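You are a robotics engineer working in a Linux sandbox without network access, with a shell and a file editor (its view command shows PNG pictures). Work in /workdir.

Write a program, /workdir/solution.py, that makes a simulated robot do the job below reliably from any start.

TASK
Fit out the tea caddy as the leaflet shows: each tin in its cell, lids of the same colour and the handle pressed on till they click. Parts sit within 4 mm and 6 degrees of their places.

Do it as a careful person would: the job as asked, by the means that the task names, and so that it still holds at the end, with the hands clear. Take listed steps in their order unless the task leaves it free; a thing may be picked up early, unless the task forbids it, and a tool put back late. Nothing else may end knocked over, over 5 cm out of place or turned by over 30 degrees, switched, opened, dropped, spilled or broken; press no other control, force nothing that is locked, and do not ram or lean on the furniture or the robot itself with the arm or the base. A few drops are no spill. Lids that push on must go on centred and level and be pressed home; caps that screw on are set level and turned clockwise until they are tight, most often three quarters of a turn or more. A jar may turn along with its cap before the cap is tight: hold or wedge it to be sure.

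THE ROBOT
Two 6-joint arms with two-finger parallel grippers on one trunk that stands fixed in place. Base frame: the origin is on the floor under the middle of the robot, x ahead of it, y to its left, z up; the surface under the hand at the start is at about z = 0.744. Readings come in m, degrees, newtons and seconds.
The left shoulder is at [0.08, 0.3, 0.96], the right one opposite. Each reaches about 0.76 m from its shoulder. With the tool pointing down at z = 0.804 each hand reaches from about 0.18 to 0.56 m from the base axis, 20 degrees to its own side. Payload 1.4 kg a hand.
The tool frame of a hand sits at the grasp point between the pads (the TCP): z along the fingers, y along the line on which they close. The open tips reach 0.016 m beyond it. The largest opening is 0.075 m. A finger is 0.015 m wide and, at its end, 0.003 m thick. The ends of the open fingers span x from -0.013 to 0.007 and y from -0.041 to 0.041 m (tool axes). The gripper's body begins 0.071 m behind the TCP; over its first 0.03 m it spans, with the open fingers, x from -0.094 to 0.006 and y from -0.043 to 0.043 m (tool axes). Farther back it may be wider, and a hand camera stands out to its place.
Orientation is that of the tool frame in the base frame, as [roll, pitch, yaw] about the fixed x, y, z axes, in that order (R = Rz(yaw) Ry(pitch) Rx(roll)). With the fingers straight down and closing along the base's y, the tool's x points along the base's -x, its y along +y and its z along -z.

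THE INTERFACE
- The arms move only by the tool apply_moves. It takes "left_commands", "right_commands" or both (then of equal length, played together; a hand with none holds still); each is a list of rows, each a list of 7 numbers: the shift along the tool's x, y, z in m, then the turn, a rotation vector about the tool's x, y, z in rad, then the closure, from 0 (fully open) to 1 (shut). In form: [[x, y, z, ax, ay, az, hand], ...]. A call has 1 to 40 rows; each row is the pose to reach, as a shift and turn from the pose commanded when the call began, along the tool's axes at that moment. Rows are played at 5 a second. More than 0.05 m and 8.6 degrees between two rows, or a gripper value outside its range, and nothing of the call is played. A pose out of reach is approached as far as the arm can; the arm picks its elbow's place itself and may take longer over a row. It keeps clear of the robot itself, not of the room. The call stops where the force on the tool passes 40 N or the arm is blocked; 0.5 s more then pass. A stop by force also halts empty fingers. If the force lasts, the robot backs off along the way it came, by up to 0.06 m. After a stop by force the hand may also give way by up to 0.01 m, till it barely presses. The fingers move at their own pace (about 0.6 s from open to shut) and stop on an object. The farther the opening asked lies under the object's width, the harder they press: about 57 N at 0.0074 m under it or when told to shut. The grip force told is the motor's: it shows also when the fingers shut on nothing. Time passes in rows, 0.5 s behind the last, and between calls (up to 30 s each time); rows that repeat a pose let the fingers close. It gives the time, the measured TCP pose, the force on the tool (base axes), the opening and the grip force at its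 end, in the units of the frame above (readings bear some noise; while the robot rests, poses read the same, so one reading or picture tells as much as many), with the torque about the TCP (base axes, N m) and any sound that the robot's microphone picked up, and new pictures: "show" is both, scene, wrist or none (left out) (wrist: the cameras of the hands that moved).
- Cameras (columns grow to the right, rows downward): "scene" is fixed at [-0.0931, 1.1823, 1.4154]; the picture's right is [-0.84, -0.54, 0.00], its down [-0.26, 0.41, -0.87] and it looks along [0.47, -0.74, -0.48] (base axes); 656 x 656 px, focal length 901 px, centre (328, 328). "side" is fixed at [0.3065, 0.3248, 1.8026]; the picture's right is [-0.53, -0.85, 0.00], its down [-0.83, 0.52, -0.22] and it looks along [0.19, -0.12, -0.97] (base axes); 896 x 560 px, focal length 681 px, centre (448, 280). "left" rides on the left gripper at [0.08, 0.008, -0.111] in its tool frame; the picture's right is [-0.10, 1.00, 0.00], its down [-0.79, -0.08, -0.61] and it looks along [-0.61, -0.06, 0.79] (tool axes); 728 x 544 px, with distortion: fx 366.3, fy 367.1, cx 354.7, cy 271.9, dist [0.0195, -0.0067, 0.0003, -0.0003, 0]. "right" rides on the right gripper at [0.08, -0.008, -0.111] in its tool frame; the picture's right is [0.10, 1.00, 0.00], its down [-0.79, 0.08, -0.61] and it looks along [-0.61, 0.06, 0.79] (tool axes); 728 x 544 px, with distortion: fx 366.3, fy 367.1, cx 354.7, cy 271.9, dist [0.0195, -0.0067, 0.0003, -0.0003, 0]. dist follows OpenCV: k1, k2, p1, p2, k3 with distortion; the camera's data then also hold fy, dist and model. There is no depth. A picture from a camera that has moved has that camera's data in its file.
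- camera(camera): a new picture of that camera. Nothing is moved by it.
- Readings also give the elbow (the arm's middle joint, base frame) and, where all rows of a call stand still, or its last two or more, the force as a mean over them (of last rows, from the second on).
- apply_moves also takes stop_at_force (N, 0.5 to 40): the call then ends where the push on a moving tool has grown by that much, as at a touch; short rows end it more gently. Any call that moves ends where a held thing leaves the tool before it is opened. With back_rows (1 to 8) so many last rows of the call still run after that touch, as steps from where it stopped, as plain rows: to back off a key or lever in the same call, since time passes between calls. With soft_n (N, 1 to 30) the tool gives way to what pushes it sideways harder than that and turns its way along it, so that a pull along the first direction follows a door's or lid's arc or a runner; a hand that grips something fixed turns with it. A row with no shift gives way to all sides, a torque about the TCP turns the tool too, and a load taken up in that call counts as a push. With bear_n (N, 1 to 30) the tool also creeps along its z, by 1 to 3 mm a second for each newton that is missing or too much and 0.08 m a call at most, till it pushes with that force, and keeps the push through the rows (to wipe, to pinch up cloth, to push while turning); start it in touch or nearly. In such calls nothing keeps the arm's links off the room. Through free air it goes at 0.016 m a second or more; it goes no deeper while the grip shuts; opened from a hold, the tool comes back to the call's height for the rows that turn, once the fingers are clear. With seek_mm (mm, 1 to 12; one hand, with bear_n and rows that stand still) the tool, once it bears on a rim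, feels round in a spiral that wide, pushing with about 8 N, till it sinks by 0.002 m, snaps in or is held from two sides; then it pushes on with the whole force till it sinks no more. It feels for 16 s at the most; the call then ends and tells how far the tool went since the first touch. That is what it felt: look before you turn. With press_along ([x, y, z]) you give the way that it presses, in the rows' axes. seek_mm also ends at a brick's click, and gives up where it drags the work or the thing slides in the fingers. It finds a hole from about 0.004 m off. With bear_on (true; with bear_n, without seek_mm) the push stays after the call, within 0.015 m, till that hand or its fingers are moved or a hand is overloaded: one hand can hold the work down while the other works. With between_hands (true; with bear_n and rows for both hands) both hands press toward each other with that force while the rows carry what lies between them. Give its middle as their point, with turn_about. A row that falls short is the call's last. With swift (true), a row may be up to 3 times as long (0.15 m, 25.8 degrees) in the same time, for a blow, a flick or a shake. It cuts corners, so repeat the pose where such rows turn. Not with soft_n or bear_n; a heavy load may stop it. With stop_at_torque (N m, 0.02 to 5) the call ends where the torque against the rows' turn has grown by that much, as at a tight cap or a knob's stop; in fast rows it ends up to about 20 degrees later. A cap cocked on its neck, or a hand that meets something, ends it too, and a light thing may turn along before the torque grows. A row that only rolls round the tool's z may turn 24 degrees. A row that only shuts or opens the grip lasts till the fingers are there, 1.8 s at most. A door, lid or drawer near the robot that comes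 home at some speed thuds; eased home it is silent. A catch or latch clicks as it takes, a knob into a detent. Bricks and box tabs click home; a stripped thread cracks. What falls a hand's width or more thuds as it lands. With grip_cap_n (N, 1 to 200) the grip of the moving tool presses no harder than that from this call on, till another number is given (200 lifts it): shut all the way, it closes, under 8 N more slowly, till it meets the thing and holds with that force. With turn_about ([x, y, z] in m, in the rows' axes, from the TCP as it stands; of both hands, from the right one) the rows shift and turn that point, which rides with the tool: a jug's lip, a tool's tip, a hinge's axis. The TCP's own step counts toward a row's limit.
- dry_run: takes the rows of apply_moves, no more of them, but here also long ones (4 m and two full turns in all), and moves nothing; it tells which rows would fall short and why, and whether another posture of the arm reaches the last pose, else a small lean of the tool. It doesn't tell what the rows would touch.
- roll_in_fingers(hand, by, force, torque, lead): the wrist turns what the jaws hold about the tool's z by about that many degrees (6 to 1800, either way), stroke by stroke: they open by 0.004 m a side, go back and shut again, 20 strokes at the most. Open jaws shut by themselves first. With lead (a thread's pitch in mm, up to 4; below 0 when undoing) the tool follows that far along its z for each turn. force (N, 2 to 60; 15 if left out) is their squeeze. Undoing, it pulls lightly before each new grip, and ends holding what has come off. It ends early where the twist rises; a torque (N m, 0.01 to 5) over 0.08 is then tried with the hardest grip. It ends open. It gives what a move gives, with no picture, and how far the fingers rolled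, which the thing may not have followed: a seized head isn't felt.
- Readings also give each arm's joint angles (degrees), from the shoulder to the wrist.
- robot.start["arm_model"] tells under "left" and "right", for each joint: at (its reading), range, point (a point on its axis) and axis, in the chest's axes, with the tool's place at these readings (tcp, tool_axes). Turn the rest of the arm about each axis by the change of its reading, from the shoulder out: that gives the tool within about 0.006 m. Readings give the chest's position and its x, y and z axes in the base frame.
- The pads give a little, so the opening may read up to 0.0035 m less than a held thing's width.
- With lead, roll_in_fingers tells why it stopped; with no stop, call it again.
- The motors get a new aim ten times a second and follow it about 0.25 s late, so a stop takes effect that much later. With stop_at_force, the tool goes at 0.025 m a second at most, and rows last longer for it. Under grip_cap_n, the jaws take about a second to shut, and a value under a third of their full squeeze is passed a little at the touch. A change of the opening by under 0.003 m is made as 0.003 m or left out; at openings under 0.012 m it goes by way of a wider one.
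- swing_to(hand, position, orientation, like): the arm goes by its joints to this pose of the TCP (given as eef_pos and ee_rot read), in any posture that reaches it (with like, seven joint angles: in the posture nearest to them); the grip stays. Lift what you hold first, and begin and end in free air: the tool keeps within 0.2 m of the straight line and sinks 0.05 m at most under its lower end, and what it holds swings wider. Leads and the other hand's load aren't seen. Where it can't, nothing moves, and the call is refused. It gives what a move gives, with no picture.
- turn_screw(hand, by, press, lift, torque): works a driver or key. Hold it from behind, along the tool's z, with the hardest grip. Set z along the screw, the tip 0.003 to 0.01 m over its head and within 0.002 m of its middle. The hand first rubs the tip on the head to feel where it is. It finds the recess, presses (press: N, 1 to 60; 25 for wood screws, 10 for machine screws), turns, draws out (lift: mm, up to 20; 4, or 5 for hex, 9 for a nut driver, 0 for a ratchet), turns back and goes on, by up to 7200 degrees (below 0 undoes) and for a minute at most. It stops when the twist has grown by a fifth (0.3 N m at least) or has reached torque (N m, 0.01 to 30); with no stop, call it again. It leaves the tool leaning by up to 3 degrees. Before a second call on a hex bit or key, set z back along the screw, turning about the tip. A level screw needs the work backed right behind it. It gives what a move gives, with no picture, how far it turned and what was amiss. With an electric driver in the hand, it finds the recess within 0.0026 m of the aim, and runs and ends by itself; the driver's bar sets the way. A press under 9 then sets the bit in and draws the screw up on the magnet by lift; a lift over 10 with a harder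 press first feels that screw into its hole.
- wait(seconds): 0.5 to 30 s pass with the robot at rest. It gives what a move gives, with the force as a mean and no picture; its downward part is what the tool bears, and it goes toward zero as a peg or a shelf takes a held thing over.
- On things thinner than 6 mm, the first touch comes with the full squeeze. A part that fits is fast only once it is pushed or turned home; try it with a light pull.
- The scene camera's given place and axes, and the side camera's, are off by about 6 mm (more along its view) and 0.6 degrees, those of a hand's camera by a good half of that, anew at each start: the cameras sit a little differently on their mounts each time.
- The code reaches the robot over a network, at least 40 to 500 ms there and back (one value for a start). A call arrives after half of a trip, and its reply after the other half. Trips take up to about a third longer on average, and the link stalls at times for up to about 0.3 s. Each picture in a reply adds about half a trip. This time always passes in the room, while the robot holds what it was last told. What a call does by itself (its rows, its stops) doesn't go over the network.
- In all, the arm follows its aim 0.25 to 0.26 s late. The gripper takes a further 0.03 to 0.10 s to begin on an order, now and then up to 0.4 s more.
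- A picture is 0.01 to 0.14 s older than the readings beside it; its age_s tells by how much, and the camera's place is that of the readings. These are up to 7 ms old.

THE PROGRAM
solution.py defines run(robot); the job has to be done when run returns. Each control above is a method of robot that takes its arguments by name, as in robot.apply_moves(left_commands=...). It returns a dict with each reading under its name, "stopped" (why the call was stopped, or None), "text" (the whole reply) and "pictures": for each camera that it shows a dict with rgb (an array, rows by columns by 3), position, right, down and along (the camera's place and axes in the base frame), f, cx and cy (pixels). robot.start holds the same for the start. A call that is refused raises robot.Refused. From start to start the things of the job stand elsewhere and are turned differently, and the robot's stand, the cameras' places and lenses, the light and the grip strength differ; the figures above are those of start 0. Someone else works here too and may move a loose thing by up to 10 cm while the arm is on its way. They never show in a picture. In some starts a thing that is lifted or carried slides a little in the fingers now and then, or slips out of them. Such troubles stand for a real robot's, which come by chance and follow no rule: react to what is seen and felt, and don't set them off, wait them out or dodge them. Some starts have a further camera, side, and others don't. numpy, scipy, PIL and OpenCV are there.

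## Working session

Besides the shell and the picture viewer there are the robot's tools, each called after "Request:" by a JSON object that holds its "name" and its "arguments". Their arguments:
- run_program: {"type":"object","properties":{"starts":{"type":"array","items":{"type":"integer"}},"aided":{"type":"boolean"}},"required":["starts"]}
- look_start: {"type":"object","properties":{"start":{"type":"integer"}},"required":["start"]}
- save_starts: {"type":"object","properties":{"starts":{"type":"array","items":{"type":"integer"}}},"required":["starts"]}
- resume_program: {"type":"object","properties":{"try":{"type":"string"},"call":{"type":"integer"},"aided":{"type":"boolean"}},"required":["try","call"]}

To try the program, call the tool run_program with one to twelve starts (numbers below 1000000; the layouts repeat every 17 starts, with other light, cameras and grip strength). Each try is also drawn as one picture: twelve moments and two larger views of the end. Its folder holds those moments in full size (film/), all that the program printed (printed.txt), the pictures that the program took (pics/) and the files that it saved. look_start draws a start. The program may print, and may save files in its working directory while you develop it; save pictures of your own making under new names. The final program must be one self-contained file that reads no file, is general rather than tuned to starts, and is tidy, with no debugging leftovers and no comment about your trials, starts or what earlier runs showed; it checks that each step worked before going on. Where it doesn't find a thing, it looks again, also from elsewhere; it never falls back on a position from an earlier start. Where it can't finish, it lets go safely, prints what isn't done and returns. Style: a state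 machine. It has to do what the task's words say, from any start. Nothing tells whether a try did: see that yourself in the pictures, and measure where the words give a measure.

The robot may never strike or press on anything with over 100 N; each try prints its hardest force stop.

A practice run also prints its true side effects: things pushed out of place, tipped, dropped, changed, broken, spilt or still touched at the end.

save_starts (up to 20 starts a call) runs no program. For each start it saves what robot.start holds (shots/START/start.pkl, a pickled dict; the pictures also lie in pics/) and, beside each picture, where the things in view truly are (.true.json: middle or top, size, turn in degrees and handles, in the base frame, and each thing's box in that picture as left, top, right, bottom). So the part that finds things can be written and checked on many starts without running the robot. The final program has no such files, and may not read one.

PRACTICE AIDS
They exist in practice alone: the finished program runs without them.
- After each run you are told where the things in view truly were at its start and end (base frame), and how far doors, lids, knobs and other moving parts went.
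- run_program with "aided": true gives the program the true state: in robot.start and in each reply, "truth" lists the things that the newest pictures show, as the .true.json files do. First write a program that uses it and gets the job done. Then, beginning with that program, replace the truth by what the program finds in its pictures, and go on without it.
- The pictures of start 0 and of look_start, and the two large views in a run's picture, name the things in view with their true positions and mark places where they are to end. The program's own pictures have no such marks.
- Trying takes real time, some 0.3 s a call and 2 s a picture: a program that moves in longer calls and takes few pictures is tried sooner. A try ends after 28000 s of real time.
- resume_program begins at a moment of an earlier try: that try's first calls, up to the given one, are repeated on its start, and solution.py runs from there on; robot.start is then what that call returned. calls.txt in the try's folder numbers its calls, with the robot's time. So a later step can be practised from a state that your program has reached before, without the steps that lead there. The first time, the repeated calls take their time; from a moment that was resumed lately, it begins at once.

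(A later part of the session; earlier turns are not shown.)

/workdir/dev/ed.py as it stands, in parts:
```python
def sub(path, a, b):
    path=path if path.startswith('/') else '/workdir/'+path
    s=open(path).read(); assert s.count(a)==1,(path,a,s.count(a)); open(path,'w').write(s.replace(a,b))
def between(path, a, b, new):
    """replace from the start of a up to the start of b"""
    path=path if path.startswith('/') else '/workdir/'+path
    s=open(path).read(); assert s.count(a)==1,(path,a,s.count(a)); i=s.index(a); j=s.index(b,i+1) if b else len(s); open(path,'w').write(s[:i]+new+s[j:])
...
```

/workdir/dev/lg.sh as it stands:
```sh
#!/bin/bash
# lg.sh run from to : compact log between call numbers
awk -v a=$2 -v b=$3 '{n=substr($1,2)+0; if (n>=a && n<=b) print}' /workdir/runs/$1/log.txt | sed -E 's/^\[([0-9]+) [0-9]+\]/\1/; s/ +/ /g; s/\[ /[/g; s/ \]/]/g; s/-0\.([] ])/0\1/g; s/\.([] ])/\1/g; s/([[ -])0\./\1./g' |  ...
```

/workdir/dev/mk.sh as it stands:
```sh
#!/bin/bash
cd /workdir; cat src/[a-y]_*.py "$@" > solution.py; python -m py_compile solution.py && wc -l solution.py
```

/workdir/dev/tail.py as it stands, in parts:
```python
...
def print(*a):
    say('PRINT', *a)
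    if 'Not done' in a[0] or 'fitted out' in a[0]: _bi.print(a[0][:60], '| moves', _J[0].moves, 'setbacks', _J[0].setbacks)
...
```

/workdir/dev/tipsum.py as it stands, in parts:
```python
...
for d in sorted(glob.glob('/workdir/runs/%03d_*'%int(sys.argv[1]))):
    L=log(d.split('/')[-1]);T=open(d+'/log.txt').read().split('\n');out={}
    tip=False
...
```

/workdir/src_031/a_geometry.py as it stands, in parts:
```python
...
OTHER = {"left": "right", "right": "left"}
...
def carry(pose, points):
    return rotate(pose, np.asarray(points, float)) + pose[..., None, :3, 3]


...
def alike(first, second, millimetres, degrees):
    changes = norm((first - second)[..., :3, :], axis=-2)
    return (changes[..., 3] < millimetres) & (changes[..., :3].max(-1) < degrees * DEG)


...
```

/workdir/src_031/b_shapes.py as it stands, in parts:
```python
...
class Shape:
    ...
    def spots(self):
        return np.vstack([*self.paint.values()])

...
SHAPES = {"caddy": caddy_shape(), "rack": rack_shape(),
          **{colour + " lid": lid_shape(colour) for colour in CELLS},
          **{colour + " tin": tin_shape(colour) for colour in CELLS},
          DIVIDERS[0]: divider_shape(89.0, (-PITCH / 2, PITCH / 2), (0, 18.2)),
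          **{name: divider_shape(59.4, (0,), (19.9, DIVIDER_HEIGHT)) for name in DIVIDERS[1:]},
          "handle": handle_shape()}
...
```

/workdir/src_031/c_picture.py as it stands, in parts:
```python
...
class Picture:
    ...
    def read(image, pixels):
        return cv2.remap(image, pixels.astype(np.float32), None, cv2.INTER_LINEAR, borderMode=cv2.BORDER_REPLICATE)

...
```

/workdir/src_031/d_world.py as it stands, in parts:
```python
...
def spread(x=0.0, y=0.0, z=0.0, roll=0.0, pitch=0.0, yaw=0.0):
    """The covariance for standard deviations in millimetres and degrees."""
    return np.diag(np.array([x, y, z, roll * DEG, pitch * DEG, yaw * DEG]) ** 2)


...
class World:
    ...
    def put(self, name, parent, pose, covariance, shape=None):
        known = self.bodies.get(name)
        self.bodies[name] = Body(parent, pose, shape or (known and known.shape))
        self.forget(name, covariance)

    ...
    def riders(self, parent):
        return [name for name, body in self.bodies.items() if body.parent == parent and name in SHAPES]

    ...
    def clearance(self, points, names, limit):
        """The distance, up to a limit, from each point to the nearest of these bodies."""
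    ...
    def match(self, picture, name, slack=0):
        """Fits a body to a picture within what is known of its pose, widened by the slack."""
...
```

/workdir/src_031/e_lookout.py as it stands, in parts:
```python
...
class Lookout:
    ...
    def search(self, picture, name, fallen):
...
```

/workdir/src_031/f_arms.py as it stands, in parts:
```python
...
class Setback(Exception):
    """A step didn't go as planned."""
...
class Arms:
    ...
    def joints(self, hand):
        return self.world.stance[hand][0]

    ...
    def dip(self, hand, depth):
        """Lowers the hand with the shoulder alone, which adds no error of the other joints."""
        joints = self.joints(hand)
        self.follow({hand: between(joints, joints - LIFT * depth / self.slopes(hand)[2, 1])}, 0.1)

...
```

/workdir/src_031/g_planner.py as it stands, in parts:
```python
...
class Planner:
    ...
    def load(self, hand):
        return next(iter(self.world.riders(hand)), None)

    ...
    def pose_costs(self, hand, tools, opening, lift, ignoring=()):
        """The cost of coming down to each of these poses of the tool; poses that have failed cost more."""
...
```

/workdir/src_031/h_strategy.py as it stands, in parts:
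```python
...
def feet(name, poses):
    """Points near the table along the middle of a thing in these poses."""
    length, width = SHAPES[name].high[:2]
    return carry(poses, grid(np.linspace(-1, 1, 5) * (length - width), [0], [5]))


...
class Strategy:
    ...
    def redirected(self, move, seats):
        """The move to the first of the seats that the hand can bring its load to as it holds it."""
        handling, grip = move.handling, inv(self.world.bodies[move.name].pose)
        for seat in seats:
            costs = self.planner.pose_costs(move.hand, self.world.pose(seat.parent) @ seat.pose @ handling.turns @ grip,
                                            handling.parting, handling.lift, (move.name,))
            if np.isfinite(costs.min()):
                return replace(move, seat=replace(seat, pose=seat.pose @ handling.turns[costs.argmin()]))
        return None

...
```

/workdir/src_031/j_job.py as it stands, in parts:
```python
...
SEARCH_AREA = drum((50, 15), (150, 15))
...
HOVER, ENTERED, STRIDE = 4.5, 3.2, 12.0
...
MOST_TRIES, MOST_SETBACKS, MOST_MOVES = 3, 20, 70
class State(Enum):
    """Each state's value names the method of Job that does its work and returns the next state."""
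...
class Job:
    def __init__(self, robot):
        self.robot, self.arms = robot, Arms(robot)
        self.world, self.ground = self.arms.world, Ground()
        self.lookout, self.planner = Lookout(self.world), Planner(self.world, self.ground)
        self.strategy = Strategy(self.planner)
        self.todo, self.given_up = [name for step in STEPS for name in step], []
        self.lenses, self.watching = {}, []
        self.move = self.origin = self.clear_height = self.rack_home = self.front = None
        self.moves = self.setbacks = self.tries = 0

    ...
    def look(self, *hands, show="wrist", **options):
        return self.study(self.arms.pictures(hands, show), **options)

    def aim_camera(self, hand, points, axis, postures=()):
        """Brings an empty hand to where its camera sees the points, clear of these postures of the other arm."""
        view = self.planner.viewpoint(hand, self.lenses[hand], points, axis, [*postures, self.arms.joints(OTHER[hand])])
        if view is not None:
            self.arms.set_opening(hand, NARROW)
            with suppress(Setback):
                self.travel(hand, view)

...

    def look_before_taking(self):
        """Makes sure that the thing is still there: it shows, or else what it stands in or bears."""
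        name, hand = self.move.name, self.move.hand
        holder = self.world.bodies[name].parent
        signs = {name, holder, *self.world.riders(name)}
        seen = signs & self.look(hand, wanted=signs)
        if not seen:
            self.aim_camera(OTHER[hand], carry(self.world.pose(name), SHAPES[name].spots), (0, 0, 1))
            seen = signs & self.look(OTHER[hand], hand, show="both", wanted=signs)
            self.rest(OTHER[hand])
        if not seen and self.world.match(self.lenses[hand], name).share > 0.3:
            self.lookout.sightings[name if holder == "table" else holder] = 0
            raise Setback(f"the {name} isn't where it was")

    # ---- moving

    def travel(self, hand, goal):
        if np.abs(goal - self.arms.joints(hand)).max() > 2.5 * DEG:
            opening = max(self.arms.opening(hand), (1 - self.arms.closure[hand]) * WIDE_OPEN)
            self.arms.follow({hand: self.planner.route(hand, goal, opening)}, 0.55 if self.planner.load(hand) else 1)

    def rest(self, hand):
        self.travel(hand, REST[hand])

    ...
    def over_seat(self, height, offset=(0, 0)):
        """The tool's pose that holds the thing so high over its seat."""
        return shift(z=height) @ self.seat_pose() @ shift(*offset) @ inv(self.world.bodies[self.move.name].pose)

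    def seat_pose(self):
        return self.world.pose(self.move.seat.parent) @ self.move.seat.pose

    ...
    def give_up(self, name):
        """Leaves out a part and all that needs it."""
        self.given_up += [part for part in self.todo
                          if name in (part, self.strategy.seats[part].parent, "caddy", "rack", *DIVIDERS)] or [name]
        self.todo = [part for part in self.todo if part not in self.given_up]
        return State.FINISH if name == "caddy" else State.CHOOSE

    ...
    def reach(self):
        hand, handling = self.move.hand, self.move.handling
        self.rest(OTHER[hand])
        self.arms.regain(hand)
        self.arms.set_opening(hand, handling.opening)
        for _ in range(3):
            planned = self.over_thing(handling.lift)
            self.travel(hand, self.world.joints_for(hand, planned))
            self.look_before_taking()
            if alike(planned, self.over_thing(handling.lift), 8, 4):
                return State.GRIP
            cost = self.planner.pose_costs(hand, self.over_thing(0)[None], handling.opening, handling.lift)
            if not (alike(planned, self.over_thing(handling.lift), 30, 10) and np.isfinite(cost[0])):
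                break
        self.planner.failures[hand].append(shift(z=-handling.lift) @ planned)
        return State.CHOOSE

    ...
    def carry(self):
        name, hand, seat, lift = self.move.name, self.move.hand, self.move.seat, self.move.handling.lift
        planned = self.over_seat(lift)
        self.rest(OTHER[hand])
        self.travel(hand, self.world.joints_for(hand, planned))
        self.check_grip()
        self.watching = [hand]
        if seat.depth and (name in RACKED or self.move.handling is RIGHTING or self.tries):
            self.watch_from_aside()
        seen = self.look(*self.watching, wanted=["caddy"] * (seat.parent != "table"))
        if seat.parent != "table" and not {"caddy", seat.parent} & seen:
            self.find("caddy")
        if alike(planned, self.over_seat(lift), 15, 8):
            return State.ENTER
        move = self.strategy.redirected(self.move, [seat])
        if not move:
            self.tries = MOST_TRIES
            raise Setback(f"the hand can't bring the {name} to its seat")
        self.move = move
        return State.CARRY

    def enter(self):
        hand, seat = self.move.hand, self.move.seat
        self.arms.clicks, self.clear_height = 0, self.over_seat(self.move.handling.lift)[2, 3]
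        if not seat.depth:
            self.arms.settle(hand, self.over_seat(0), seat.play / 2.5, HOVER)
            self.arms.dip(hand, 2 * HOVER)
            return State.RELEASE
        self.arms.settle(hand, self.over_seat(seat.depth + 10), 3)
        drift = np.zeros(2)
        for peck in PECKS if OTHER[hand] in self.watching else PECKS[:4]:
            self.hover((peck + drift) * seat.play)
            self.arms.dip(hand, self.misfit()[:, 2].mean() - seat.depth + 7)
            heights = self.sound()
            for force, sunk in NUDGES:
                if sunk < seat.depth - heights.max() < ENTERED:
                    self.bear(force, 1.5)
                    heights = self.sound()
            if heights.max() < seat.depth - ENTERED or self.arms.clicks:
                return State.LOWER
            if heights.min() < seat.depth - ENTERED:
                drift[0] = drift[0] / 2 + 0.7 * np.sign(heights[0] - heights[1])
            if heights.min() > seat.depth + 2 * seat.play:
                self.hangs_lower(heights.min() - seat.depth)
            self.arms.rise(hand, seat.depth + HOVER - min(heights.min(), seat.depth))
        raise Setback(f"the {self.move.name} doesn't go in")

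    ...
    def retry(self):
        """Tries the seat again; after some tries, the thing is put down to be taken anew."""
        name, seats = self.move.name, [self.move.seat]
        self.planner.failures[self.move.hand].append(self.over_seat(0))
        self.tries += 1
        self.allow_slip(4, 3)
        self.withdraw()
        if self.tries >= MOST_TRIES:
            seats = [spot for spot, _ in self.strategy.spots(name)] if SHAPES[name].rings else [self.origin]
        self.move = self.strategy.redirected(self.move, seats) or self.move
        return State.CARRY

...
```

```bash
cd /workdir; cat src/d_world.py
```

```text
# ---------------------------------------------------------------- what is where

def spread(x=0.0, y=0.0, z=0.0, roll=0.0, pitch=0.0, yaw=0.0):
    """The covariance for standard deviations in millimetres and degrees."""
    return np.diag(np.array([x, y, z, roll * DEG, pitch * DEG, yaw * DEG]) ** 2)


def level(pose, covariance):
    """A covariance that is given in level axes, in those of a body with this pose."""
    axes = adjoint(inv(pose) @ shift(*pose[:3, 3]))
    return axes @ covariance @ axes.T


JOINT_OFFSET, OFFSET_DOUBT = np.array([[0, 0.26, 0, 0, 0, 0], [0.5, 0.35, 0.3, 2.5, 2, 2]]) * DEG
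JOINT_SAG, SAG_DOUBT = np.array([[0, 0.35, -0.1, 2.26, 0, 0], [0.6, 0.25, 0.2, 0.45, 0, 0]]) * DEG
BACKLASH, PLAY_DOUBT = np.array([[0.18, 0.05, 0.02, 0.05, 0.08, 0.07], [0.09, 0.05, 0.05, 0.09, 0.13, 0.07]]) * DEG
BASE_PITCH, BASE_DOUBT = -0.66 * DEG, spread(3, 3, 2.5, 0.25, 0.35)
BASE_PER_WRIST_OFFSET = 245.0
MODEL_ERROR = spread(0.12, 0.12, 0.12, 0.08, 0.08, 0.08)


@dataclass
class Body:
    parent: str
    pose: np.ndarray
    shape: Shape


@dataclass
class Match:
    """A shape fitted to a picture: its pose before the camera and how firmly the picture tells that."""
    score: float = 0.0
    share: float = 0.0
    extent: float = 0.0
    surprise: float = 0.0
    pose: np.ndarray = None
    information: np.ndarray = None
    pull: np.ndarray = None


class World:
    """A Kalman filter over the arms' errors, the cameras' mounts and the poses of the things."""

    def __init__(self, stance):
        self.bodies, self.spans, self.values, self.covariance = {}, {}, {}, np.zeros((0, 0))
        self.stance = dict(stance)
        self.slack = {hand: np.zeros(6) for hand in HANDS}
        for hand in HANDS:
            for name, value, doubt in (("offset", JOINT_OFFSET, OFFSET_DOUBT), ("sag", JOINT_SAG, SAG_DOUBT),
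                                       ("play", np.zeros(6), PLAY_DOUBT)):
                self.values[f"{hand} {name}"] = value.copy()
                self.forget(f"{hand} {name}", np.diag(doubt ** 2))
            self.put(hand + " base", None, shift(*SHOULDER[hand]) @ turn("y", BASE_PITCH), BASE_DOUBT)
            self.put(hand + " gripper", hand, np.eye(4), spread(), gripper_shape(stance[hand][1]))
            coupling = np.eye(len(self.covariance))
            coupling[self.spans[hand + " base"].start, self.spans[hand + " offset"].start + 3] = BASE_PER_WRIST_OFFSET
            self.covariance = coupling @ self.covariance @ coupling.T

    def copy(self):
        return deepcopy(self, {id(body.shape): body.shape for body in self.bodies.values()})

    def forget(self, name, covariance):
        if name not in self.spans:
            self.spans[name] = slice(len(self.covariance), len(self.covariance) + 6)
            self.covariance = np.pad(self.covariance, (0, 6))
        span = self.spans[name]
        self.covariance[span] = self.covariance[:, span] = 0
        self.covariance[span, span] = covariance

    def loosen(self, name, covariance):
        self.covariance[self.spans[name], self.spans[name]] += covariance

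    def put(self, name, parent, pose, covariance, shape=None):
        known = self.bodies.get(name)
        self.bodies[name] = Body(parent, pose, shape or (known and known.shape))
        self.forget(name, covariance)

    def attach(self, name, parent):
        """Lets a body ride with another one from now on."""
        pose, slopes = self.relation(parent, name)
        change = np.eye(len(self.covariance))
        change[self.spans[name]] = slopes
        self.covariance = change @ self.covariance @ change.T
        self.bodies[name].parent, self.bodies[name].pose = parent, pose

    def riders(self, parent):
        return [name for name, body in self.bodies.items() if body.parent == parent and name in SHAPES]

    def take_stance(self, stance):
        """Follows the arms to their joint angles and openings; a joint's play is drawn anew as it turns."""
        for hand, (joints, opening) in stance.items():
            span = self.spans[hand + " play"]
            change = joints - self.stance[hand][0]
            stretch = self.levers(hand, np.array([joints, self.stance[hand][0]]))[:, 0]
            kept = np.exp(-np.abs(change) / (2 * DEG) - SWING * np.ptp(stretch))
            self.slack[hand] = np.clip(self.slack[hand] - change, -BACKLASH, BACKLASH)
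            self.values[hand + " play"] *= kept
            self.covariance[span] *= kept[:, None]
            self.covariance[:, span] *= kept
            self.loosen(hand + " play", np.diag((PLAY_DOUBT * (1 + 2 * SWING * stretch[0])) ** 2 * (1 - kept ** 2)))
            if opening != self.stance[hand][1]:
                self.bodies[hand + " gripper"].shape = gripper_shape(opening)
        self.stance = dict(stance)

    @staticmethod
    def levers(hand, joints):
        """What each joint's error grows with: the hand's leverage or, for the first, the stretch of the arm."""
        swing, *poses, tool = links(hand, joints)
        weight = (tool @ shift(-44, 0, -100))[..., :2, 3]
        return np.stack([np.maximum(-joints[..., 2] / DEG - 35, 0) / 30,
                         *(((weight - pose[..., :2, 3]) * swing[..., :2, 0]).sum(-1) / 400 for pose in poses)], -1)

    def joint_error(self, hand, joints):
        """What the true joint angles have beyond their readings."""
        offset, play, sag = (self.values[f"{hand} {name}"] for name in ("offset", "play", "sag"))
        return offset + play + self.slack[hand] + sag * self.levers(hand, joints)

    def base_error(self, hand):
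        return self.bodies[hand + " base"].pose @ shift(*-SHOULDER[hand])

    def tool_at(self, hand, joints):
        """Where the tool truly is at these readings."""
        return self.base_error(hand) @ forward(hand, joints + self.joint_error(hand, joints))

    def joints_for(self, hand, tool):
        """The readings at which the tool truly has this pose."""
        true = inverse(hand, inv(self.base_error(hand)) @ tool)
        return true - self.joint_error(hand, true - self.joint_error(hand, true))

    def locate(self, name):
        """A body's pose, and its motion in its own axes for a change of each unknown."""
        slopes = np.zeros((6, len(self.covariance)))
        if name is None:
            return np.eye(4), slopes
        if name in HANDS:
            joints = self.stance[name][0]
            true = joints + self.joint_error(name, joints)
            slopes[:, self.spans[name + " offset"]] = slopes[:, self.spans[name + " play"]] = arm = jacobian(name, true)
            slopes[:, self.spans[name + " sag"]] = arm * self.levers(name, joints)
            slopes[:, self.spans[name + " base"]] = adjoint(inv(forward(name, true)) @ shift(*SHOULDER[name]))
            return self.tool_at(name, joints), slopes
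        body = self.bodies[name]
        parent, slopes = self.locate(body.parent)
        slopes = adjoint(inv(body.pose)) @ slopes
        slopes[:, self.spans[name]] += np.eye(6)
        return parent @ body.pose, slopes

    def pose(self, name):
        if name is None:
            return np.eye(4)
        if name in HANDS:
            return self.tool_at(name, self.stance[name][0])
        return self.pose(self.bodies[name].parent) @ self.bodies[name].pose

    def relation(self, frame, name):
        (origin, origin_slopes), (pose, slopes) = self.locate(frame), self.locate(name)
        relative = inv(origin) @ pose
        return relative, slopes - adjoint(inv(relative)) @ origin_slopes

    def doubt(self, frame, name):
        slopes = self.relation(frame, name)[1]
        return slopes @ self.covariance @ slopes.T

    def clearance(self, points, names, limit):
        """The distance, up to a limit, from each point to the nearest of these bodies."""
        gaps, limit = np.zeros(points.shape[:-1]) + limit, np.reshape(limit, (-1, 1))
        for name in names:
            shape, pose = self.bodies[name].shape, self.pose(name)
            corners = carry(pose, box(*zip(shape.low, shape.high)))
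            near = ((points > corners.min(0) - limit) & (points < corners.max(0) + limit)).all(-1)
            if near.any():
                gaps[near] = np.minimum(gaps[near], shape.distance(carry(inv(pose), points[near])))
        return gaps

    def in_sight(self, picture, points, ignoring=None):
        """Which points lie in the picture with no body or arm before them."""
        camera = self.pose(picture.camera)
        eye, seen = camera[:3, 3], picture.shows(carry(inv(camera), points))
        sight, distance = unit(points - eye), norm(points - eye, axis=1, keepdims=True)
        for hand in HANDS:
            if self.bodies[picture.camera].parent != hand:
                centres, radii = spheres(hand, self.stance[hand][0], ARM_SPHERES)
                nearest = eye + np.clip(sight @ (centres - eye).T, 0, distance)[..., None] * sight[:, None]
                seen &= (norm(nearest - centres, axis=2) > radii).all(1)
        for name, body in self.bodies.items():
            if body.shape and name != ignoring and seen.any():
                pose = self.pose(name)
                middle = carry(pose, [body.shape.middle])[0] - eye
                near = seen & (middle @ middle - (sight @ middle) ** 2 < (body.shape.radius + 2) ** 2)
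                if near.any():
                    local = carry(inv(pose), np.vstack([eye, points[near]]))
                    seen[near] = ~body.shape.hides(local[1:], local[0], 1.0 if "gripper" in name else 0.3)
        return seen

    def visible_edges(self, picture, name, motion):
        """The edges in sight if the body had moved so, and their share of those that face the camera."""
        shape, pose = self.bodies[name].shape, self.pose(name) @ to_pose(motion)
        eye = (inv(pose) @ self.pose(picture.camera))[:3, 3]
        edges = shape.edges(eye)
        edges = edges[~shape.hides(edges[:, :3], eye, -0.3)]
        seen = self.in_sight(picture, carry(pose, edges[:, :3]), name)
        return edges[seen], seen.sum() / max(len(seen), 1)

    def match(self, picture, name, slack=0):
        """Fits a body to a picture within what is known of its pose, widened by the slack."""
        pose = self.relation(picture.camera, name)[0]
        covariance = self.doubt(picture.camera, name) + MODEL_ERROR + slack
        edges, share = self.visible_edges(picture, name, np.zeros(6))
        if len(edges) < 12:
            return Match(share=share)
        matches = [self.refine(picture, name, pose, covariance, motion)
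                   for motion in likely_motions(picture, pose, covariance, edges)]
        return max(matches, key=lambda match: match.score - 0.002 * match.surprise)

    def refine(self, picture, name, pose, covariance, motion):
        edges, share = self.visible_edges(picture, name, motion)
        if len(edges) < 12:
            return Match(share=share)
        prior, nudges = inv(covariance), np.vstack([np.zeros(6), np.diag([1e-2] * 3 + [1e-4] * 3)])
        for reach in (5, 3, 2, 1.5):
            pixels, normals, scale = picture.trace(pose @ to_pose(motion), edges)
            distance, contrast = picture.nearest_edges(pixels, normals, reach)
            length = np.minimum(scale * EDGE_SPACING / 5, 1)
            moved = picture.project(carry(pose @ to_pose(motion) @ to_pose(nudges), edges[:, :3]))
            slopes = ((moved[1:] - moved[0]) * normals).sum(-1).T / np.diag(nudges[1:])
            misfit = distance
            for _ in range(4):
                weights = length * np.clip((contrast - 5) / 25, 0, 1) / (1 + (2 * misfit / reach) ** 2) ** 2 / 0.6 ** 2
                information = slopes.T @ (slopes * weights[:, None])
                step = solve(information + prior, slopes.T @ (weights * distance) - prior @ motion)
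                misfit = distance - slopes @ step
            motion = to_vector(to_pose(motion) @ to_pose(step))
        support = picture.support((pixels + distance[:, None] * normals)[None], normals[None], 0)[0]
        agreement = np.minimum(2.5 * support, 1) / (1 + misfit ** 4)
        score = (agreement * length).sum() / (length.sum() + 2)
        return Match(score, share, length.sum(), motion @ prior @ motion, pose @ to_pose(motion), information,
                     slopes.T @ (weights * misfit))

    def absorb(self, picture, name, match, blur=0):
        """Takes in a match, but not what it tells of motions within the blur."""
        total = np.zeros(len(self.covariance))
        for _ in range(3):
            pose, slopes = self.relation(picture.camera, name)
            motion = to_vector(inv(pose) @ match.pose)
            shared = self.covariance @ slopes.T
            gain = shared @ inv(np.eye(6) + match.information @ (slopes @ shared + MODEL_ERROR + blur))
            change = gain @ (match.information @ (motion + slopes @ total) + match.pull) - total
            total += change
            for key, value in self.values.items():
                value += change[self.spans[key]]
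            for key, body in self.bodies.items():
                body.pose = body.pose @ to_pose(change[self.spans[key]])
            if norm(motion[:3]) < 2:
                break
        self.covariance -= gain @ match.information @ shared.T
        self.covariance = (self.covariance + self.covariance.T) / 2


def likely_motions(picture, pose, covariance, edges):
    """A coarse-to-fine search for the motions that bring a body's edges onto the picture's."""
    edges = edges[::1 + len(edges) // 130]
    root, prior = np.linalg.cholesky(covariance), inv(covariance)
    pixels = picture.project(carry(pose @ to_pose(np.vstack([np.zeros(6), root.T])), edges[:, :3]))
    blur = np.sqrt(np.median(((pixels[1:] - pixels[0]) ** 2).sum((0, 2))))
    best, width = np.zeros((1, 6)), 1.3
    if blur < 1.5:
        return best
    top = int(np.clip(np.log2(blur / 1.5), 0, 3))
    for level in (top, *range(top, -1, -1)):
        motions = np.vstack([best, np.resize(best, (300, 6)) + width * RANDOM.normal(size=(300, 6)) @ root.T])
        pixels, normals, _ = picture.trace(pose @ to_pose(motions), edges)
        scores = picture.support(pixels, normals, level).mean(1) - 0.002 * (motions @ prior * motions).sum(1)
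        kept = []
        while len(kept) < 8 and np.isfinite(scores.max()):
            kept.append(scores.argmax())
            scores[np.abs(pixels[:, ::8] - pixels[kept[-1], ::8]).mean((1, 2)) < 0.7 * 2 ** level] = -np.inf
        best, width = motions[kept], min(0.6, 1.5 * 2 ** level / blur)
    return np.vstack([best[:2], np.zeros(6)])
```

```bash
cd /workdir; export OMP_NUM_THREADS=1; grep -c SEARCH runs/0{28,29,31}_*/log.txt | tr '\n' ' ' | sed 's/runs\///g; s/\/log.txt//g; s/start//g'; echo; cat > dev/moved.py <<'E'
"""which things were moved by the other person, when, and what the program was doing"""
import pickle,numpy as np,glob,sys,re
np.set_printoptions(precision=0,suppress=True,linewidth=200)
for d in sorted(sum([glob.glob('/workdir/runs/%03d_*'%int(a)) for a in sys.argv[1:]],[])):
    L=pickle.load(open(d+'/log.pkl','rb')); T=open(d+'/log.txt').read().split('\n')
    mv=[(int(l[1:].split()[0]),l.split('MOVE ')[1]) for l in T if '== MOVE' in l]
    stt=[(int(l[1:].split()[0]),l.split()[-1]) for l in T if re.match(r'^\[\d+ \d+\] [A-Z]+$',l)]
    for a,b in zip(L[9:],L[10:]):
        if 'poses' not in a or 'poses' not in b: continue
        for n in b['poses']:
            if n in a['poses'] and a['parents'].get(n)=='table'==b['parents'].get(n):
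                dd=np.linalg.norm(a['poses'][n][:3,3]-b['poses'][n][:3,3])
                m=[x for x in mv if x[0]<b['n']][-1:]; s=[x for x in stt if x[0]<b['n']][-1]
                if dd>15 and not (s[1] in('SLIDE',) ): print(d[-12:],b['n'],n,a['poses'][n][:2,3],b['poses'][n][:2,3],s[1],m and re.sub('cost.*from','',m[0][1]))
E
python dev/moved.py 25 28 29 31
```

```text
028_10:0 028_12:0 028_13:0 028_16:0 028_22:2 028_27:1 028_36:0 028_42:0 028_43:0 028_6:2 028_69:0 028_70:0 029_100:0 029_101:0 029_102:0 029_103:0 029_104:0 029_105:0 029_106:0 029_107:1 029_108:0 029_109:0 029_110:0 029_111:0 031_112:1 031_113:1 031_114:0 031_115:0 031_116:0 031_117:0 031_118:0 031_119:0 031_121:0 031_122:0 031_97:0 031_99:0 
s/025_start0 165 yellow tin [640. 268.] [636. 290.] RETRIEVE yellow tin left -> caddy  [641. 269.] to [557. 131.]
s/025_start1 211 purple tin [651. 344.] [635. 288.] REACH purple tin left -> caddy  [651. 344.] to [498. 291.]
/025_start14 165 blue tin [549. 280.] [500. 219.] CHECK caddy left -> table  [726. 168.] to [506.   8.]
s/025_start3 176 yellow tin [397. 304.] [409. 314.] RETRIEVE yellow tin left -> caddy  [390. 313.] to [478.  68.]
s/025_start4 68 rack [ 474. -115.] [ 491. -113.] CHECK rack right -> table  [690. -91.] to [ 471. -116.]
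s/025_start4 80 rack [ 491. -113.] [ 479. -104.] CARRY long divider left -> caddy  [ 492. -113.] to [497. 125.]
/025_start70 87 orange lid [ 628. -398.] [ 594. -356.] REACH orange lid right -> table  [ 628. -398.] to [ 440. -160.]
/028_start10 423 yellow lid [ 442. -314.] [ 393. -246.] REACH yellow lid right -> yellow tin  [ 442. -314.] to [456.   9.]
/028_start10 501 blue lid [ 795. -157.] [ 810. -153.] REACH blue lid right -> table  [ 795. -157.] to [ 780. -180.]
/028_start16 434 purple lid [405.  96.] [358. 118.] REACH purple lid left -> purple tin  [405.  96.] to [541.  68.]
/028_start27 218 blue tin [657.  15.] [667.  98.] REACH blue tin right -> caddy  [657.  15.] to [510. 123.]
/028_start36 65 caddy [541. 166.] [574. 204.] CHECK rack right -> table  [695. -53.] to [ 547. -112.]
/028_start36 65 rack [ 552. -111.] [ 572. -103.] CHECK rack right -> table  [695. -53.] to [ 547. -112.]
/028_start42 316 yellow tin [626.  28.] [620.  82.] REACH yellow tin right -> caddy  [626.  28.] to [507. -27.]
s/028_start6 264 yellow tin [475. 209.] [466. 142.] REACH yellow tin left -> caddy  [475. 209.] to [446. -93.]
/028_start70 32 caddy [ 643. -121.] [ 704. -108.] REACH caddy right -> table  [ 643. -121.] to [503. -41.]
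/028_start70 134 rack [ 596. -422.] [ 739. -359.] CHECK rack right -> table  [ 798. -339.] to [ 594. -421.]
/028_start70 153 rack [ 597. -422.] [ 613. -417.] CHECK rack right -> table  [ 739. -359.] to [ 592. -424.]
/028_start70 642 rack [ 770. -350.] [ 753. -357.] CHECK rack right -> table  [ 604. -415.] to [ 770. -350.]
/028_start70 656 rack [ 794. -343.] [ 780. -352.] CHECK rack right -> table  [ 753. -357.] to [ 798. -339.]
029_start101 225 orange tin [657.   7.] [660. -14.] RETRIEVE purple tin left -> caddy  [715. 120.] to [545.  66.]
029_start101 225 purple tin [595.  68.] [618.  80.] RETRIEVE purple tin left -> caddy  [715. 120.] to [545.  66.]
029_start102 64 rack [530. -47.] [550. -47.] CHECK rack right -> table  [655. -41.] to [525. -48.]
029_start103 215 red tin [698. 398.] [773. 379.] REACH red tin left -> caddy  [698. 398.] to [509.  18.]
029_start104 23 orange tin [514.  97.] [514. 112.] RETRIEVE orange tin left -> table  [513.  97.] to [560. 220.]
029_start104 156 rack [ 566. -326.] [ 750. -251.] CHECK rack right -> table  [ 779. -240.] to [ 566. -326.]
029_start104 181 rack [ 564. -327.] [ 701. -269.] CHECK rack right -> table  [ 750. -251.] to [ 576. -328.]
029_start106 66 rack [ 475. -116.] [ 495. -113.] CHECK rack right -> table  [688. -91.] to [ 470. -116.]
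029_start106 367 red lid [235. 469.] [304. 477.] REACH red lid left -> red tin  [235. 469.] to [520. 132.]
029_start109 91 yellow tin [403. 169.] [336. 168.] CARRY long divider right -> caddy  [ 530. -205.] to [476.  27.]
031_start112 241 red tin [690. 179.] [703.  94.] REACH red tin left -> caddy  [690. 179.] to [544.  53.]
031_start113 379 blue lid [364. -60.] [304. -98.] REACH blue lid left -> blue tin  [364. -60.] to [489. 240.]
031_start114 204 red tin [522. 359.] [561. 398.] REACH red tin left -> caddy  [522. 359.] to [561. 151.]
031_start115 31 yellow lid [ 497. -256.] [ 512. -181.] REACH yellow lid right -> table  [ 497. -256.] to [ 380. -320.]
031_start115 471 orange lid [ 745. -143.] [ 759. -171.] CHECK orange lid right -> table  [ 784. -226.] to [ 750. -140.]
031_start115 488 orange lid [709. -89.] [ 719. -111.] CHECK orange lid right -> table  [ 759. -171.] to [710. -90.]
031_start116 38 purple lid [ 401. -158.] [ 455. -136.] CARRY blue tin left -> table  [599. 207.] to [390.  40.]
031_start121 82 rack [ 484. -136.] [ 505. -127.] CHECK rack right -> table  [694. -49.] to [ 481. -137.]
031_start121 228 red tin [579. 465.] [649. 414.] REACH red tin left -> caddy  [579. 465.] to [517. 198.]
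031_start121 265 green tin [446. 526.] [463. 500.] RETRIEVE green tin left -> caddy  [444. 525.] to [462. 175.]
/031_start97 280 green tin [433. 395.] [506. 430.] REACH green tin left -> caddy  [433. 395.] to [546. 214.]
/031_start99 52 purple lid [ 400. -160.] [ 448. -110.] CHECK blue tin left -> table  [600. 204.] to [ 470. -130.]
```

```bash
cd /workdir; python - <<'E'
import glob,re,numpy as np
out=[]
for d in sorted(glob.glob('runs/0[23][0-9]_*/log.txt')):
    if int(d[5:8])<25: continue
    T=open(d).read().split('\n'); tb=False
    for i,l in enumerate(T):
        if '== MOVE' in l: tb='-> table' in l; nm=l.split('MOVE ')[1].split(' ->')[0]; tilt=re.search(r'tilt (\d+)',l).group(1)
        if tb and '  dip' in l and 'RELEASE' in T[i+1] and 'settle' in T[i-1]:
            v=re.findall(r'-?\d+\.?\d*',l.split('dip')[1])
            if len(v)>=5: out.append((float(v[2]),int(T[i-1].split('settle')[1].split()[0]),d[5:-8],l.split(']')[0],nm,tilt,v[-2:]))
z=np.array([o[0] for o in out]);print(len(z),np.percentile(z,[0,5,25,50,75,95,100]))
for o in sorted(out)[-12:]: print(o)
print(np.bincount([o[1] for o in out]))
for o in sorted(out,key=lambda o:o[1])[-8:]: print(o)
E
dev/lg.sh 031_start117 286 296 150
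```

```text
151 [-2.9  -2.05 -0.9  -0.4   0.05  1.65 11.6 ]
(1.4, 3, '025_start10', '[39 126', 'purple tin left', '2', ['-0.9', '-0.3'])
(1.5, 1, '030_start3', '[486 1159', 'orange tin left', '40', ['-1.4', '-0.2'])
(1.6, 2, '029_start104', '[36 106', 'yellow tin left', '2', ['-0.9', '0.2'])
(1.6, 2, '031_start116', '[79 203', 'green tin left', '2', ['-1.4', '-0.1'])
(1.7, 1, '030_start3', '[375 886', 'green tin left', '70', ['0.4', '0.1'])
(1.7, 3, '025_start14', '[59 190', 'purple tin left', '4', ['-0.9', '0.5'])
(1.9, 1, '030_start3', '[529 1258', 'blue tin left', '80', ['0.5', '-0.2'])
(2.0, 1, '029_start104', '[53 154', 'orange tin left', '40', ['-1.7', '0.3'])
(2.0, 1, '030_start42', '[220 574', 'green tin left', '70', ['0.7', '0.2'])
(2.2, 1, '030_start3', '[326 759', 'yellow tin left', '90', ['-0.6', '0.1'])
(5.1, 2, '028_start6', '[539 1316', 'handle right', '20', ['-0.5', '0.3'])
(11.6, 9, '031_start99', '[48 139', 'blue tin left', '32', ['-1.8', '-0.1'])
[ 0 70 58 16  3  2  0  0  0  2]
(0.9, 3, '031_start116', '[588 1368', 'handle right', '20', ['0.2', '0.3'])
(-0.5, 4, '029_start102', '[41 112', 'blue lid right', '1', ['-0.', '0.1'])
(-0.1, 4, '029_start108', '[440 1093', 'handle right', '3', ['0.1', '0.3'])
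(-0.3, 4, '030_start108', '[147 391', 'green tin left', '4', ['0.2', '-0.8'])
(-2.5, 5, '028_start10', '[551 1527', 'handle right', '25', ['0.8', '-0.7'])
(0.7, 5, '028_start13', '[498 1172', 'handle right', '3', ['0.1', '0.2'])
(0.8, 9, '025_start14', '[610 1678', 'handle right', '50', ['0.', '-0.2'])
(11.6, 9, '031_start99', '[48 139', 'blue tin left', '32', ['-1.8', '-0.1'])
286 fingers 56 56.30 .00
287 go [.8 -.3 1.2 0 -.2 0] [0 0 0] lean [0 0]
287 CHECK
288 look lr ca ra grL grT 10 [0 -.1 0] lean [0 .1]
288 == MOVE blue lid left -> blue tin cost 6.0 tilt 39 from [655 144] to [541 416]
288 REACH
289 PRINT REACH: no free path
289 RECOVER
290 fingers 56.30 56.30 .00
290 == MOVE blue lid left -> blue tin cost 8.0 tilt 39 from [655 144] to [541 416]
290 REACH
291 PRINT REACH: no free path
291 RECOVER
292 fingers 56.30 56.30 .10
292 == MOVE blue lid left -> table cost 7.3 tilt 58 from [655 144] to [650 190]
292 REACH
295 look l ra blL 2 [4.9 -45.9 0] lean [0 0]
295 GRIP
296 settle 1 2 [.9 -1.4 .1 -.2 -.1 0]
```

```bash
cd /workdir/dev; cat ed.py; grep -n "def alike" -A8 ../src/a_geometry.py; cat res.py | head -40; sed -n 1,30p ../src/a_geometry.py
```

```text
def sub(path, a, b):
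    path=path if path.startswith('/') else '/workdir/'+path
    s=open(path).read(); assert s.count(a)==1,(path,a,s.count(a)); open(path,'w').write(s.replace(a,b))
def between(path, a, b, new):
    """replace from the start of a up to the start of b"""
    path=path if path.startswith('/') else '/workdir/'+path
    s=open(path).read(); assert s.count(a)==1,(path,a,s.count(a)); i=s.index(a); j=s.index(b,i+1) if b else len(s); open(path,'w').write(s[:i]+new+s[j:])
A,B,C,D,E,F,G,H,J=['src/%s.py'%n for n in 'a_geometry b_shapes c_picture d_world e_lookout f_arms g_planner h_strategy j_job'.split()]
102:def alike(first, second, millimetres, degrees):
103-    changes = norm((first - second)[..., :3, :], axis=-2)
104-    return (changes[..., 3] < millimetres) & (changes[..., :3].max(-1) < degrees * DEG)
105-
106-
107-def grid(*axes):
108-    return np.stack(np.meshgrid(*axes, indexing="ij"), -1).reshape(-1, len(axes)).astype(float)
109-
110-
"""res.py run call script : build a solution that restores the job's state at a look call; the script defines test(job)"""
import sys; sys.path.insert(0,'/workdir/dev')
from st import *
import base64,zlib,os
run,n=sys.argv[1],int(sys.argv[2]); e=log(full(run))[n]; assert 'world' in e
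w,G,P,S=state(run,n)
def plain(x):
    if isinstance(x,np.ndarray): return ('@',x.tolist())
    if isinstance(x,dict): return {k:plain(v) for k,v in x.items()}
    if isinstance(x,(tuple,list)): return [plain(v) for v in x]
    return x
blob=base64.b64encode(zlib.compress(pickle.dumps(plain(dict(w=e['world'],reaches=G.reaches,heights=G.heights,bias=e['bias'],fric=e['fric'])))))
open('/tmp/res_tail.py','w').write('''
import base64 as _b64, zlib as _zl
def _un(x):
    if isinstance(x, tuple): return np.array(x[1])
    if isinstance(x, dict): return {k: _un(v) for k, v in x.items()}
    return [_un(v) for v in x] if isinstance(x, list) else x
def main(job):
    d = _un(_pk.loads(_zl.decompress(_b64.b64decode(%r)))); s = d['w']; w = job.world; sh = {n: b.shape for n, b in w.bodies.items()}
    w.bodies = {n: Body(p, T, SHAPES.get(n) or sh.get(n)) for n, (p, T) in s['bodies'].items()}
    w.spans, w.values, w.covariance, w.slack = s['spans'], s['values'], s['cov'], s['slack']
    job.lookout.sightings = {n: 2 * (n in w.bodies) for n in SHAPES}; job.ground.reaches, job.ground.heights = d['reaches'], d['heights']
    job.todo = [n for n in job.todo if w.bodies[n].parent in ('table', 'rack', *HANDS)]
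    for h in HANDS: job.arms.set_opening(h, 0 if w.riders(h) else job.arms.opening(h)); job.arms.regain(h)
    job.look(*HANDS)
    test(job)
'''%blob+open(sys.argv[3]).read())
os.system('dev/mk.sh dev/tail.py /tmp/res_tail.py')
"""Fit out a tea caddy: three dividers, six tins, their lids and the handle, in the leaflet's order.

Lookout finds the things in the pictures by colour and fits their edges. World, a Kalman filter,
keeps their poses and learns the arms' and cameras' errors from the same fits. Strategy picks the
next move, Planner finds free postures and paths for it, and Arms drives the soft joints. Job, at
the end of the file, is the state machine that carries out and checks each move:

    SURVEY > CHOOSE > REACH > GRIP > LIFT > CARRY > ENTER > LOWER > PRESS > RELEASE > CHECK > CHOOSE ... > FINISH

SLIDE brings the caddy, the rack or a far lid nearer, and SEARCH looks for what hasn't been seen.
A setback leads to RECOVER, and from there to RETRY with the part in hand, or to RETRIEVE without it.

Lengths are in millimetres, angles in radians unless named otherwise, poses are 4 x 4 matrices.
"""
from contextlib import suppress
from copy import deepcopy
from dataclasses import dataclass, replace
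from enum import Enum
from functools import cached_property
from itertools import chain, islice, product

import cv2
import numpy as np
from numpy.linalg import inv, norm, solve
from scipy.spatial import ConvexHull, KDTree
from scipy.spatial.transform import Rotation

DEG = np.pi / 180
SIDES = (-1, 1)
HANDS = ("left", "right")
```

```bash
cd /workdir/dev; python - <<'E'
from ed import *
between(J,'    def look_before_taking(self):','    # ---- moving','''    def look_from_aside(self, points, wanted):
        hand = OTHER[self.move.hand]
        posture = self.arms.joints(hand)
        self.aim_camera(hand, points, (0, 0, 1))
        seen = self.look(hand, OTHER[hand], show="both", wanted=wanted)
        self.travel(hand, posture)
        return seen

    def look_before_taking(self):
        """Makes sure that the thing is still there: it shows, or else what it stands in or bears."""
        name, hand = self.move.name, self.move.hand
        holder = self.world.bodies[name].parent
        signs = {name, holder, *self.world.riders(name)}
        seen = (signs & self.look(hand, wanted=signs)
                or signs & self.look_from_aside(carry(self.world.pose(name), SHAPES[name].spots), signs))
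        if not seen and self.world.match(self.lenses[hand], name).share > 0.3:
            self.lookout.sightings[name if holder == "table" else holder] = 0
            raise Setback(f"the {name} isn't where it was")

    def note_bystanders(self):
        involved = self.move.name, self.world.bodies[self.move.name].parent
        self.bystanders = {name: self.world.pose(name) for name in self.world.riders("table") if name not in involved}

    def disturbed(self):
        """Whether one of the other things has been moved meanwhile; those that have gone missing are looked for."""
        noted = self.bystanders
        for name, pose in noted.items():
            if not self.lookout.sightings[name]:
                self.look_from_aside(pose[:3, 3] + SEARCH_AREA, [name])
        self.note_bystanders()
        return not all(alike(pose, self.world.pose(name), 15, 180) for name, pose in noted.items())

''')
sub(J,'self.lenses, self.watching = {}, []','self.lenses, self.bystanders, self.watching = {}, {}, []')
sub(J,'''        hand, handling = self.move.hand, self.move.handling
        self.rest(OTHER[hand])
''','''        hand, handling = self.move.hand, self.move.handling
        self.note_bystanders()
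        self.rest(OTHER[hand])
''')
sub(J,'''            self.look_before_taking()
''','''            self.look_before_taking()
            if self.disturbed():
                return State.CHOOSE
''')
sub(J,'        if alike(planned, self.over_seat(lift), 15, 8):','        if not self.disturbed() and alike(planned, self.over_seat(lift), 15, 8):')
sub(J,'''            self.arms.dip(hand, 2 * HOVER)
''','''            self.arms.dip(hand, 2 * HOVER)
            if (self.world.pose(self.move.name) - self.seat_pose())[2, 3] > 1.5 * HOVER:
                self.tries = MOST_TRIES
                raise Setback(f"the {self.move.name} doesn't get down to the table")
''')
sub(J,'''            seats = [spot for spot, _ in self.strategy.spots(name)] if SHAPES[name].rings else [self.origin]
''','''            spots = self.strategy.spots(name, keep_off=feet(name, self.seat_pose()))
            seats = [spot for spot, _ in spots] if SHAPES[name].rings else [self.origin]
''')
sub(J,'''        """Leaves out a part and all that needs it."""
''','''        """Leaves out a part and all that needs it; one that is gone is no longer in the way."""
        if name in self.world.riders("table") and not self.lookout.sightings[name]:
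            self.world.put(name, None, np.eye(4), spread())
''')
sub(H,'''        """The move to the first of the seats that the hand can bring its load to as it holds it."""
        handling, grip = move.handling, inv(self.world.bodies[move.name].pose)
        for seat in seats:
            costs = self.planner.pose_costs(move.hand, self.world.pose(seat.parent) @ seat.pose @ handling.turns @ grip,
                                            handling.parting, handling.lift, (move.name,))
            if np.isfinite(costs.min()):
''','''        """The move to the first free one of the seats that the hand can bring its load to as it holds it."""
        world, handling = self.world, move.handling
        for seat in seats:
            goal = world.pose(seat.parent) @ seat.pose
            costs = self.planner.pose_costs(move.hand, goal @ handling.turns @ inv(world.bodies[move.name].pose),
                                            handling.parting, handling.lift, (move.name,))
            free = seat.depth or world.clearance(feet(move.name, goal), world.riders("table"), 80).min() > 30
            if free and np.isfinite(costs.min()):
''')
E
cd ..; export OMP_NUM_THREADS=1; dev/mk.sh dev/tail.py && timeout 550 python dev/fake.py 33 | tail -3
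```

```text
2390 solution.py
The caddy is fitted out. | moves 17 setbacks 0
[277 588] == MOVE yellow lid right -> yellow tin cost 7.7 tilt 44 from [ 665. -110.] to [500.  67.]
[353 751] PRINT The caddy is fitted out.
```

```bash
cd /workdir; cat dev/jit.py dev/plan.py; sed -n 1,40p dev/st.py; cat dev/var.py | head -30
```

```text
"""planner on jittered stands, one loose thing shifted"""
import sys,traceback; sys.path.insert(0,'/workdir/dev')
import plan as PL
from plan import *
V=[0,1,69,2,36,70,3,4,5,22,6,23,7,8,42,9,43,10,27,28,12,29,13,30,14,15,16]
base=PL.setup
def setup(k):
    rng=np.random.default_rng(k);w,G=base(V[k%len(V)])
    T=shift(450,0)@shift(rng.uniform(-30,12),rng.uniform(-30,30))@turn('z',rng.uniform(-3,3)*DEG)@shift(-450,0)
    for n in w.riders('table'): w.bodies[n].pose=T@w.bodies[n].pose
    src=carry(inv(T),np.c_[G.cells,0*G.views]);G.views,G.votes=(G.at(x.reshape(G.SIZE),src) for x in (G.views,G.votes));G.finish(w)
    n=rng.choice([x for x in TINS+LIDS if x in w.bodies])
    for _ in range(100):
        p=shift(*unit(rng.normal(size=2))*rng.uniform(40,100))@w.bodies[n].pose;f=feet(n,w.pose('table')@p)
        if w.clearance(f,[o for o in w.riders('table') if o!=n],60).min()>40 and G.room(f).min()>20 and min(norm((p[:3,3]-SHOULDER[h])[:2]) for h in HANDS)<680: w.bodies[n].pose=p;break
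    return w,G
PL.setup=setup
def go(k):
    try: return 'v%d '%V[k%len(V)]+sys.modules['plan'].plan(k)
    except Exception: return 'v%d %d FAIL crash '%(V[k%len(V)],k)+traceback.format_exc()[-400:]
if __name__=='__main__':
    from multiprocessing import Pool
    with Pool(int(os.environ.get('NP',2))) as p:
        for r in p.imap(go,[int(a) for a in sys.argv[1:]]): print(r,flush=True)
"""strategy alone, moves applied by teleport"""
import sys; sys.path.insert(0,'/workdir/dev')
from lib import *
import os
def setup(i):
    w=World({h:(REST[h],8) for h in HANDS});L=Lookout(w);G=Ground()
    th=util.things(i);z=np.mean([t['foot_top_z'][0] for t in th if ' tin' in t['name']])*1e3
    w.put('table',None,shift(z=z),spread())
    for t in th:
        n={'tea caddy':'caddy','long divider':'rack'}.get(t['name']) or (t['name'].split()[0]+(' lid' if 'lid' in t['name'] else ' tin'))
        if n in ON_TABLE: L.place(w,n,shift(*np.array(t['centre'][:2])*1e3)@turn('z',t['yaw']*DEG*(n in('caddy','rack'))),spread())
    f='/workdir/maps/%d.pkl'%i
    if os.path.exists(f): G.views,G.votes=pickle.load(open(f,'rb'))
    else:
        G.views+=5;G.votes+=5*(G.cells[:,0]>min(w.pose(n)[0,3] for n in w.riders('table'))-45)
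    G.finish(w);return w,G
def sh(n): return ''.join(x[:1] if i==0 else x[0].upper() for i,x in enumerate(n.split()))
def plan(i):
    w,G=setup(i);S=Strategy(Planner(w,G));todo=[n for s in STEPS for n in s];out=[];t0=time.time()
    if any(n not in w.bodies for n in ON_TABLE): return '%d incomplete truth'%i
    home=w.bodies['rack'].pose
    while len(out)<45:
        m=S.next_move(todo) if todo else S.restoring('rack',home)
        if not m:
            if not todo:
                if norm((w.bodies['rack'].pose-home)[:3,3])>40: out.append('FAIL-restore')
                break
            n=todo.pop(0);out.append('FAIL-'+sh(n));w.put(n,S.seats[n].parent,S.seats[n].pose,spread());continue
        d=norm((m.seat.pose-w.bodies[m.name].pose)[:2,3]);tilt=np.arccos(-m.grip[2,2])/DEG
        if m.seat.parent=='table': out.append('[%s %s%.0f d%.0f]'%(m.name if ' ' not in m.name else sh(m.name)+'~'*m.handling.slides+'^'*(m.handling is NIPPING),m.hand[0],tilt,d))
        else: out.append('%s:%s%.0f(%.0f)'%(sh(m.name),m.hand[0],tilt,m.cost) if m.cost>5 else '.');todo.remove(m.name)
        w.put(m.name,m.seat.parent,m.seat.pose if not SHAPES[m.name].rings else shift(*m.seat.pose[:3,3]),spread())
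    return '%d %.0fs '%(i,time.time()-t0)+' '.join(out).replace(' .','.')
if __name__=='__main__':
    from multiprocessing import Pool
    with Pool(2) as p:
        for r in p.imap(plan,[int(a) for a in sys.argv[1:]]): print(r,flush=True)
"""helpers: strategy/planner from a logged world; top view drawing"""
import sys; sys.path.insert(0,'/workdir/dev')
from rv import *
def state(run,n):
    run=full(run);e=next(e for e in log(run)[n::-1] if 'world' in e);w,L=rebuild(e['world']);G=Ground()
    G.views,G.votes=pickle.load(open(f'/workdir/runs/{run}/map.pkl','rb'));w0,_=rebuild(next(e for e in log(run)[8:] if 'world' in e)['world']);G.finish(w0)
    w.take_stance({h:(read_joints(log(run)[n]['r'],h),round(log(run)[n]['r'][h+'_width']*1e3,1)) for h in HANDS})
    P=Planner(w,G);return w,G,P,Strategy(P)
def top(w,G,z=0.9):
    im=np.full((int(700*z),int(1100*z),3),255,np.uint8);px=lambda p:np.c_[(550-p[:,1])*z,(900-p[:,0])*z].astype(np.int32)
    for c,r,h in zip(px(G.cells),G.reaches.ravel(),G.heights.ravel()):
        if r or h: cv2.circle(im,tuple(c),4,(200,200,255) if h else (225,225,225),-1)
    col=dict(green=(0,160,0),red=(0,0,220),yellow=(0,200,220),blue=(220,80,0),orange=(0,130,255),purple=(160,0,160))
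    for n in SHAPES:
        if n in w.bodies:
            pts=px(carry(w.pose(n),np.vstack(SHAPES[n].solids)));cv2.drawContours(im,[cv2.convexHull(pts)],0,col.get(n.split()[0],(0,0,0)),-1 if 'tin' in n else 2)
    return im
import sys; sys.path.insert(0,'/workdir/dev')
import util,numpy as np,os,collections
V=collections.defaultdict(list)
for i in sorted(int(x) for x in os.listdir('/workdir/shots')):
    th=util.things(i);d={t['name']:np.array(t['centre'][:2])*1e3 for t in th}
    far=max(min(np.hypot(*(p-(60,s*300))) for s in (-1,1)) for n,p in d.items() if ' tin' in n and 'lid' not in n)
    farl=max(min(np.hypot(*(p-(60,s*300))) for s in (-1,1)) for n,p in d.items() if 'lid' in n)
    near=min(p[0] for p in d.values())
    for v in V[i%17]:
        if np.abs(v[0]-d['tea caddy']).max()<6: v[1].append(i);break
    else: V[i%17].append((d['tea caddy'],[i],far,farl,near))
for k in V: print(k,' | '.join('%s T%d L%d x%d'%(','.join(map(str,v[1])),*v[2:]) for v in V[k]))
```

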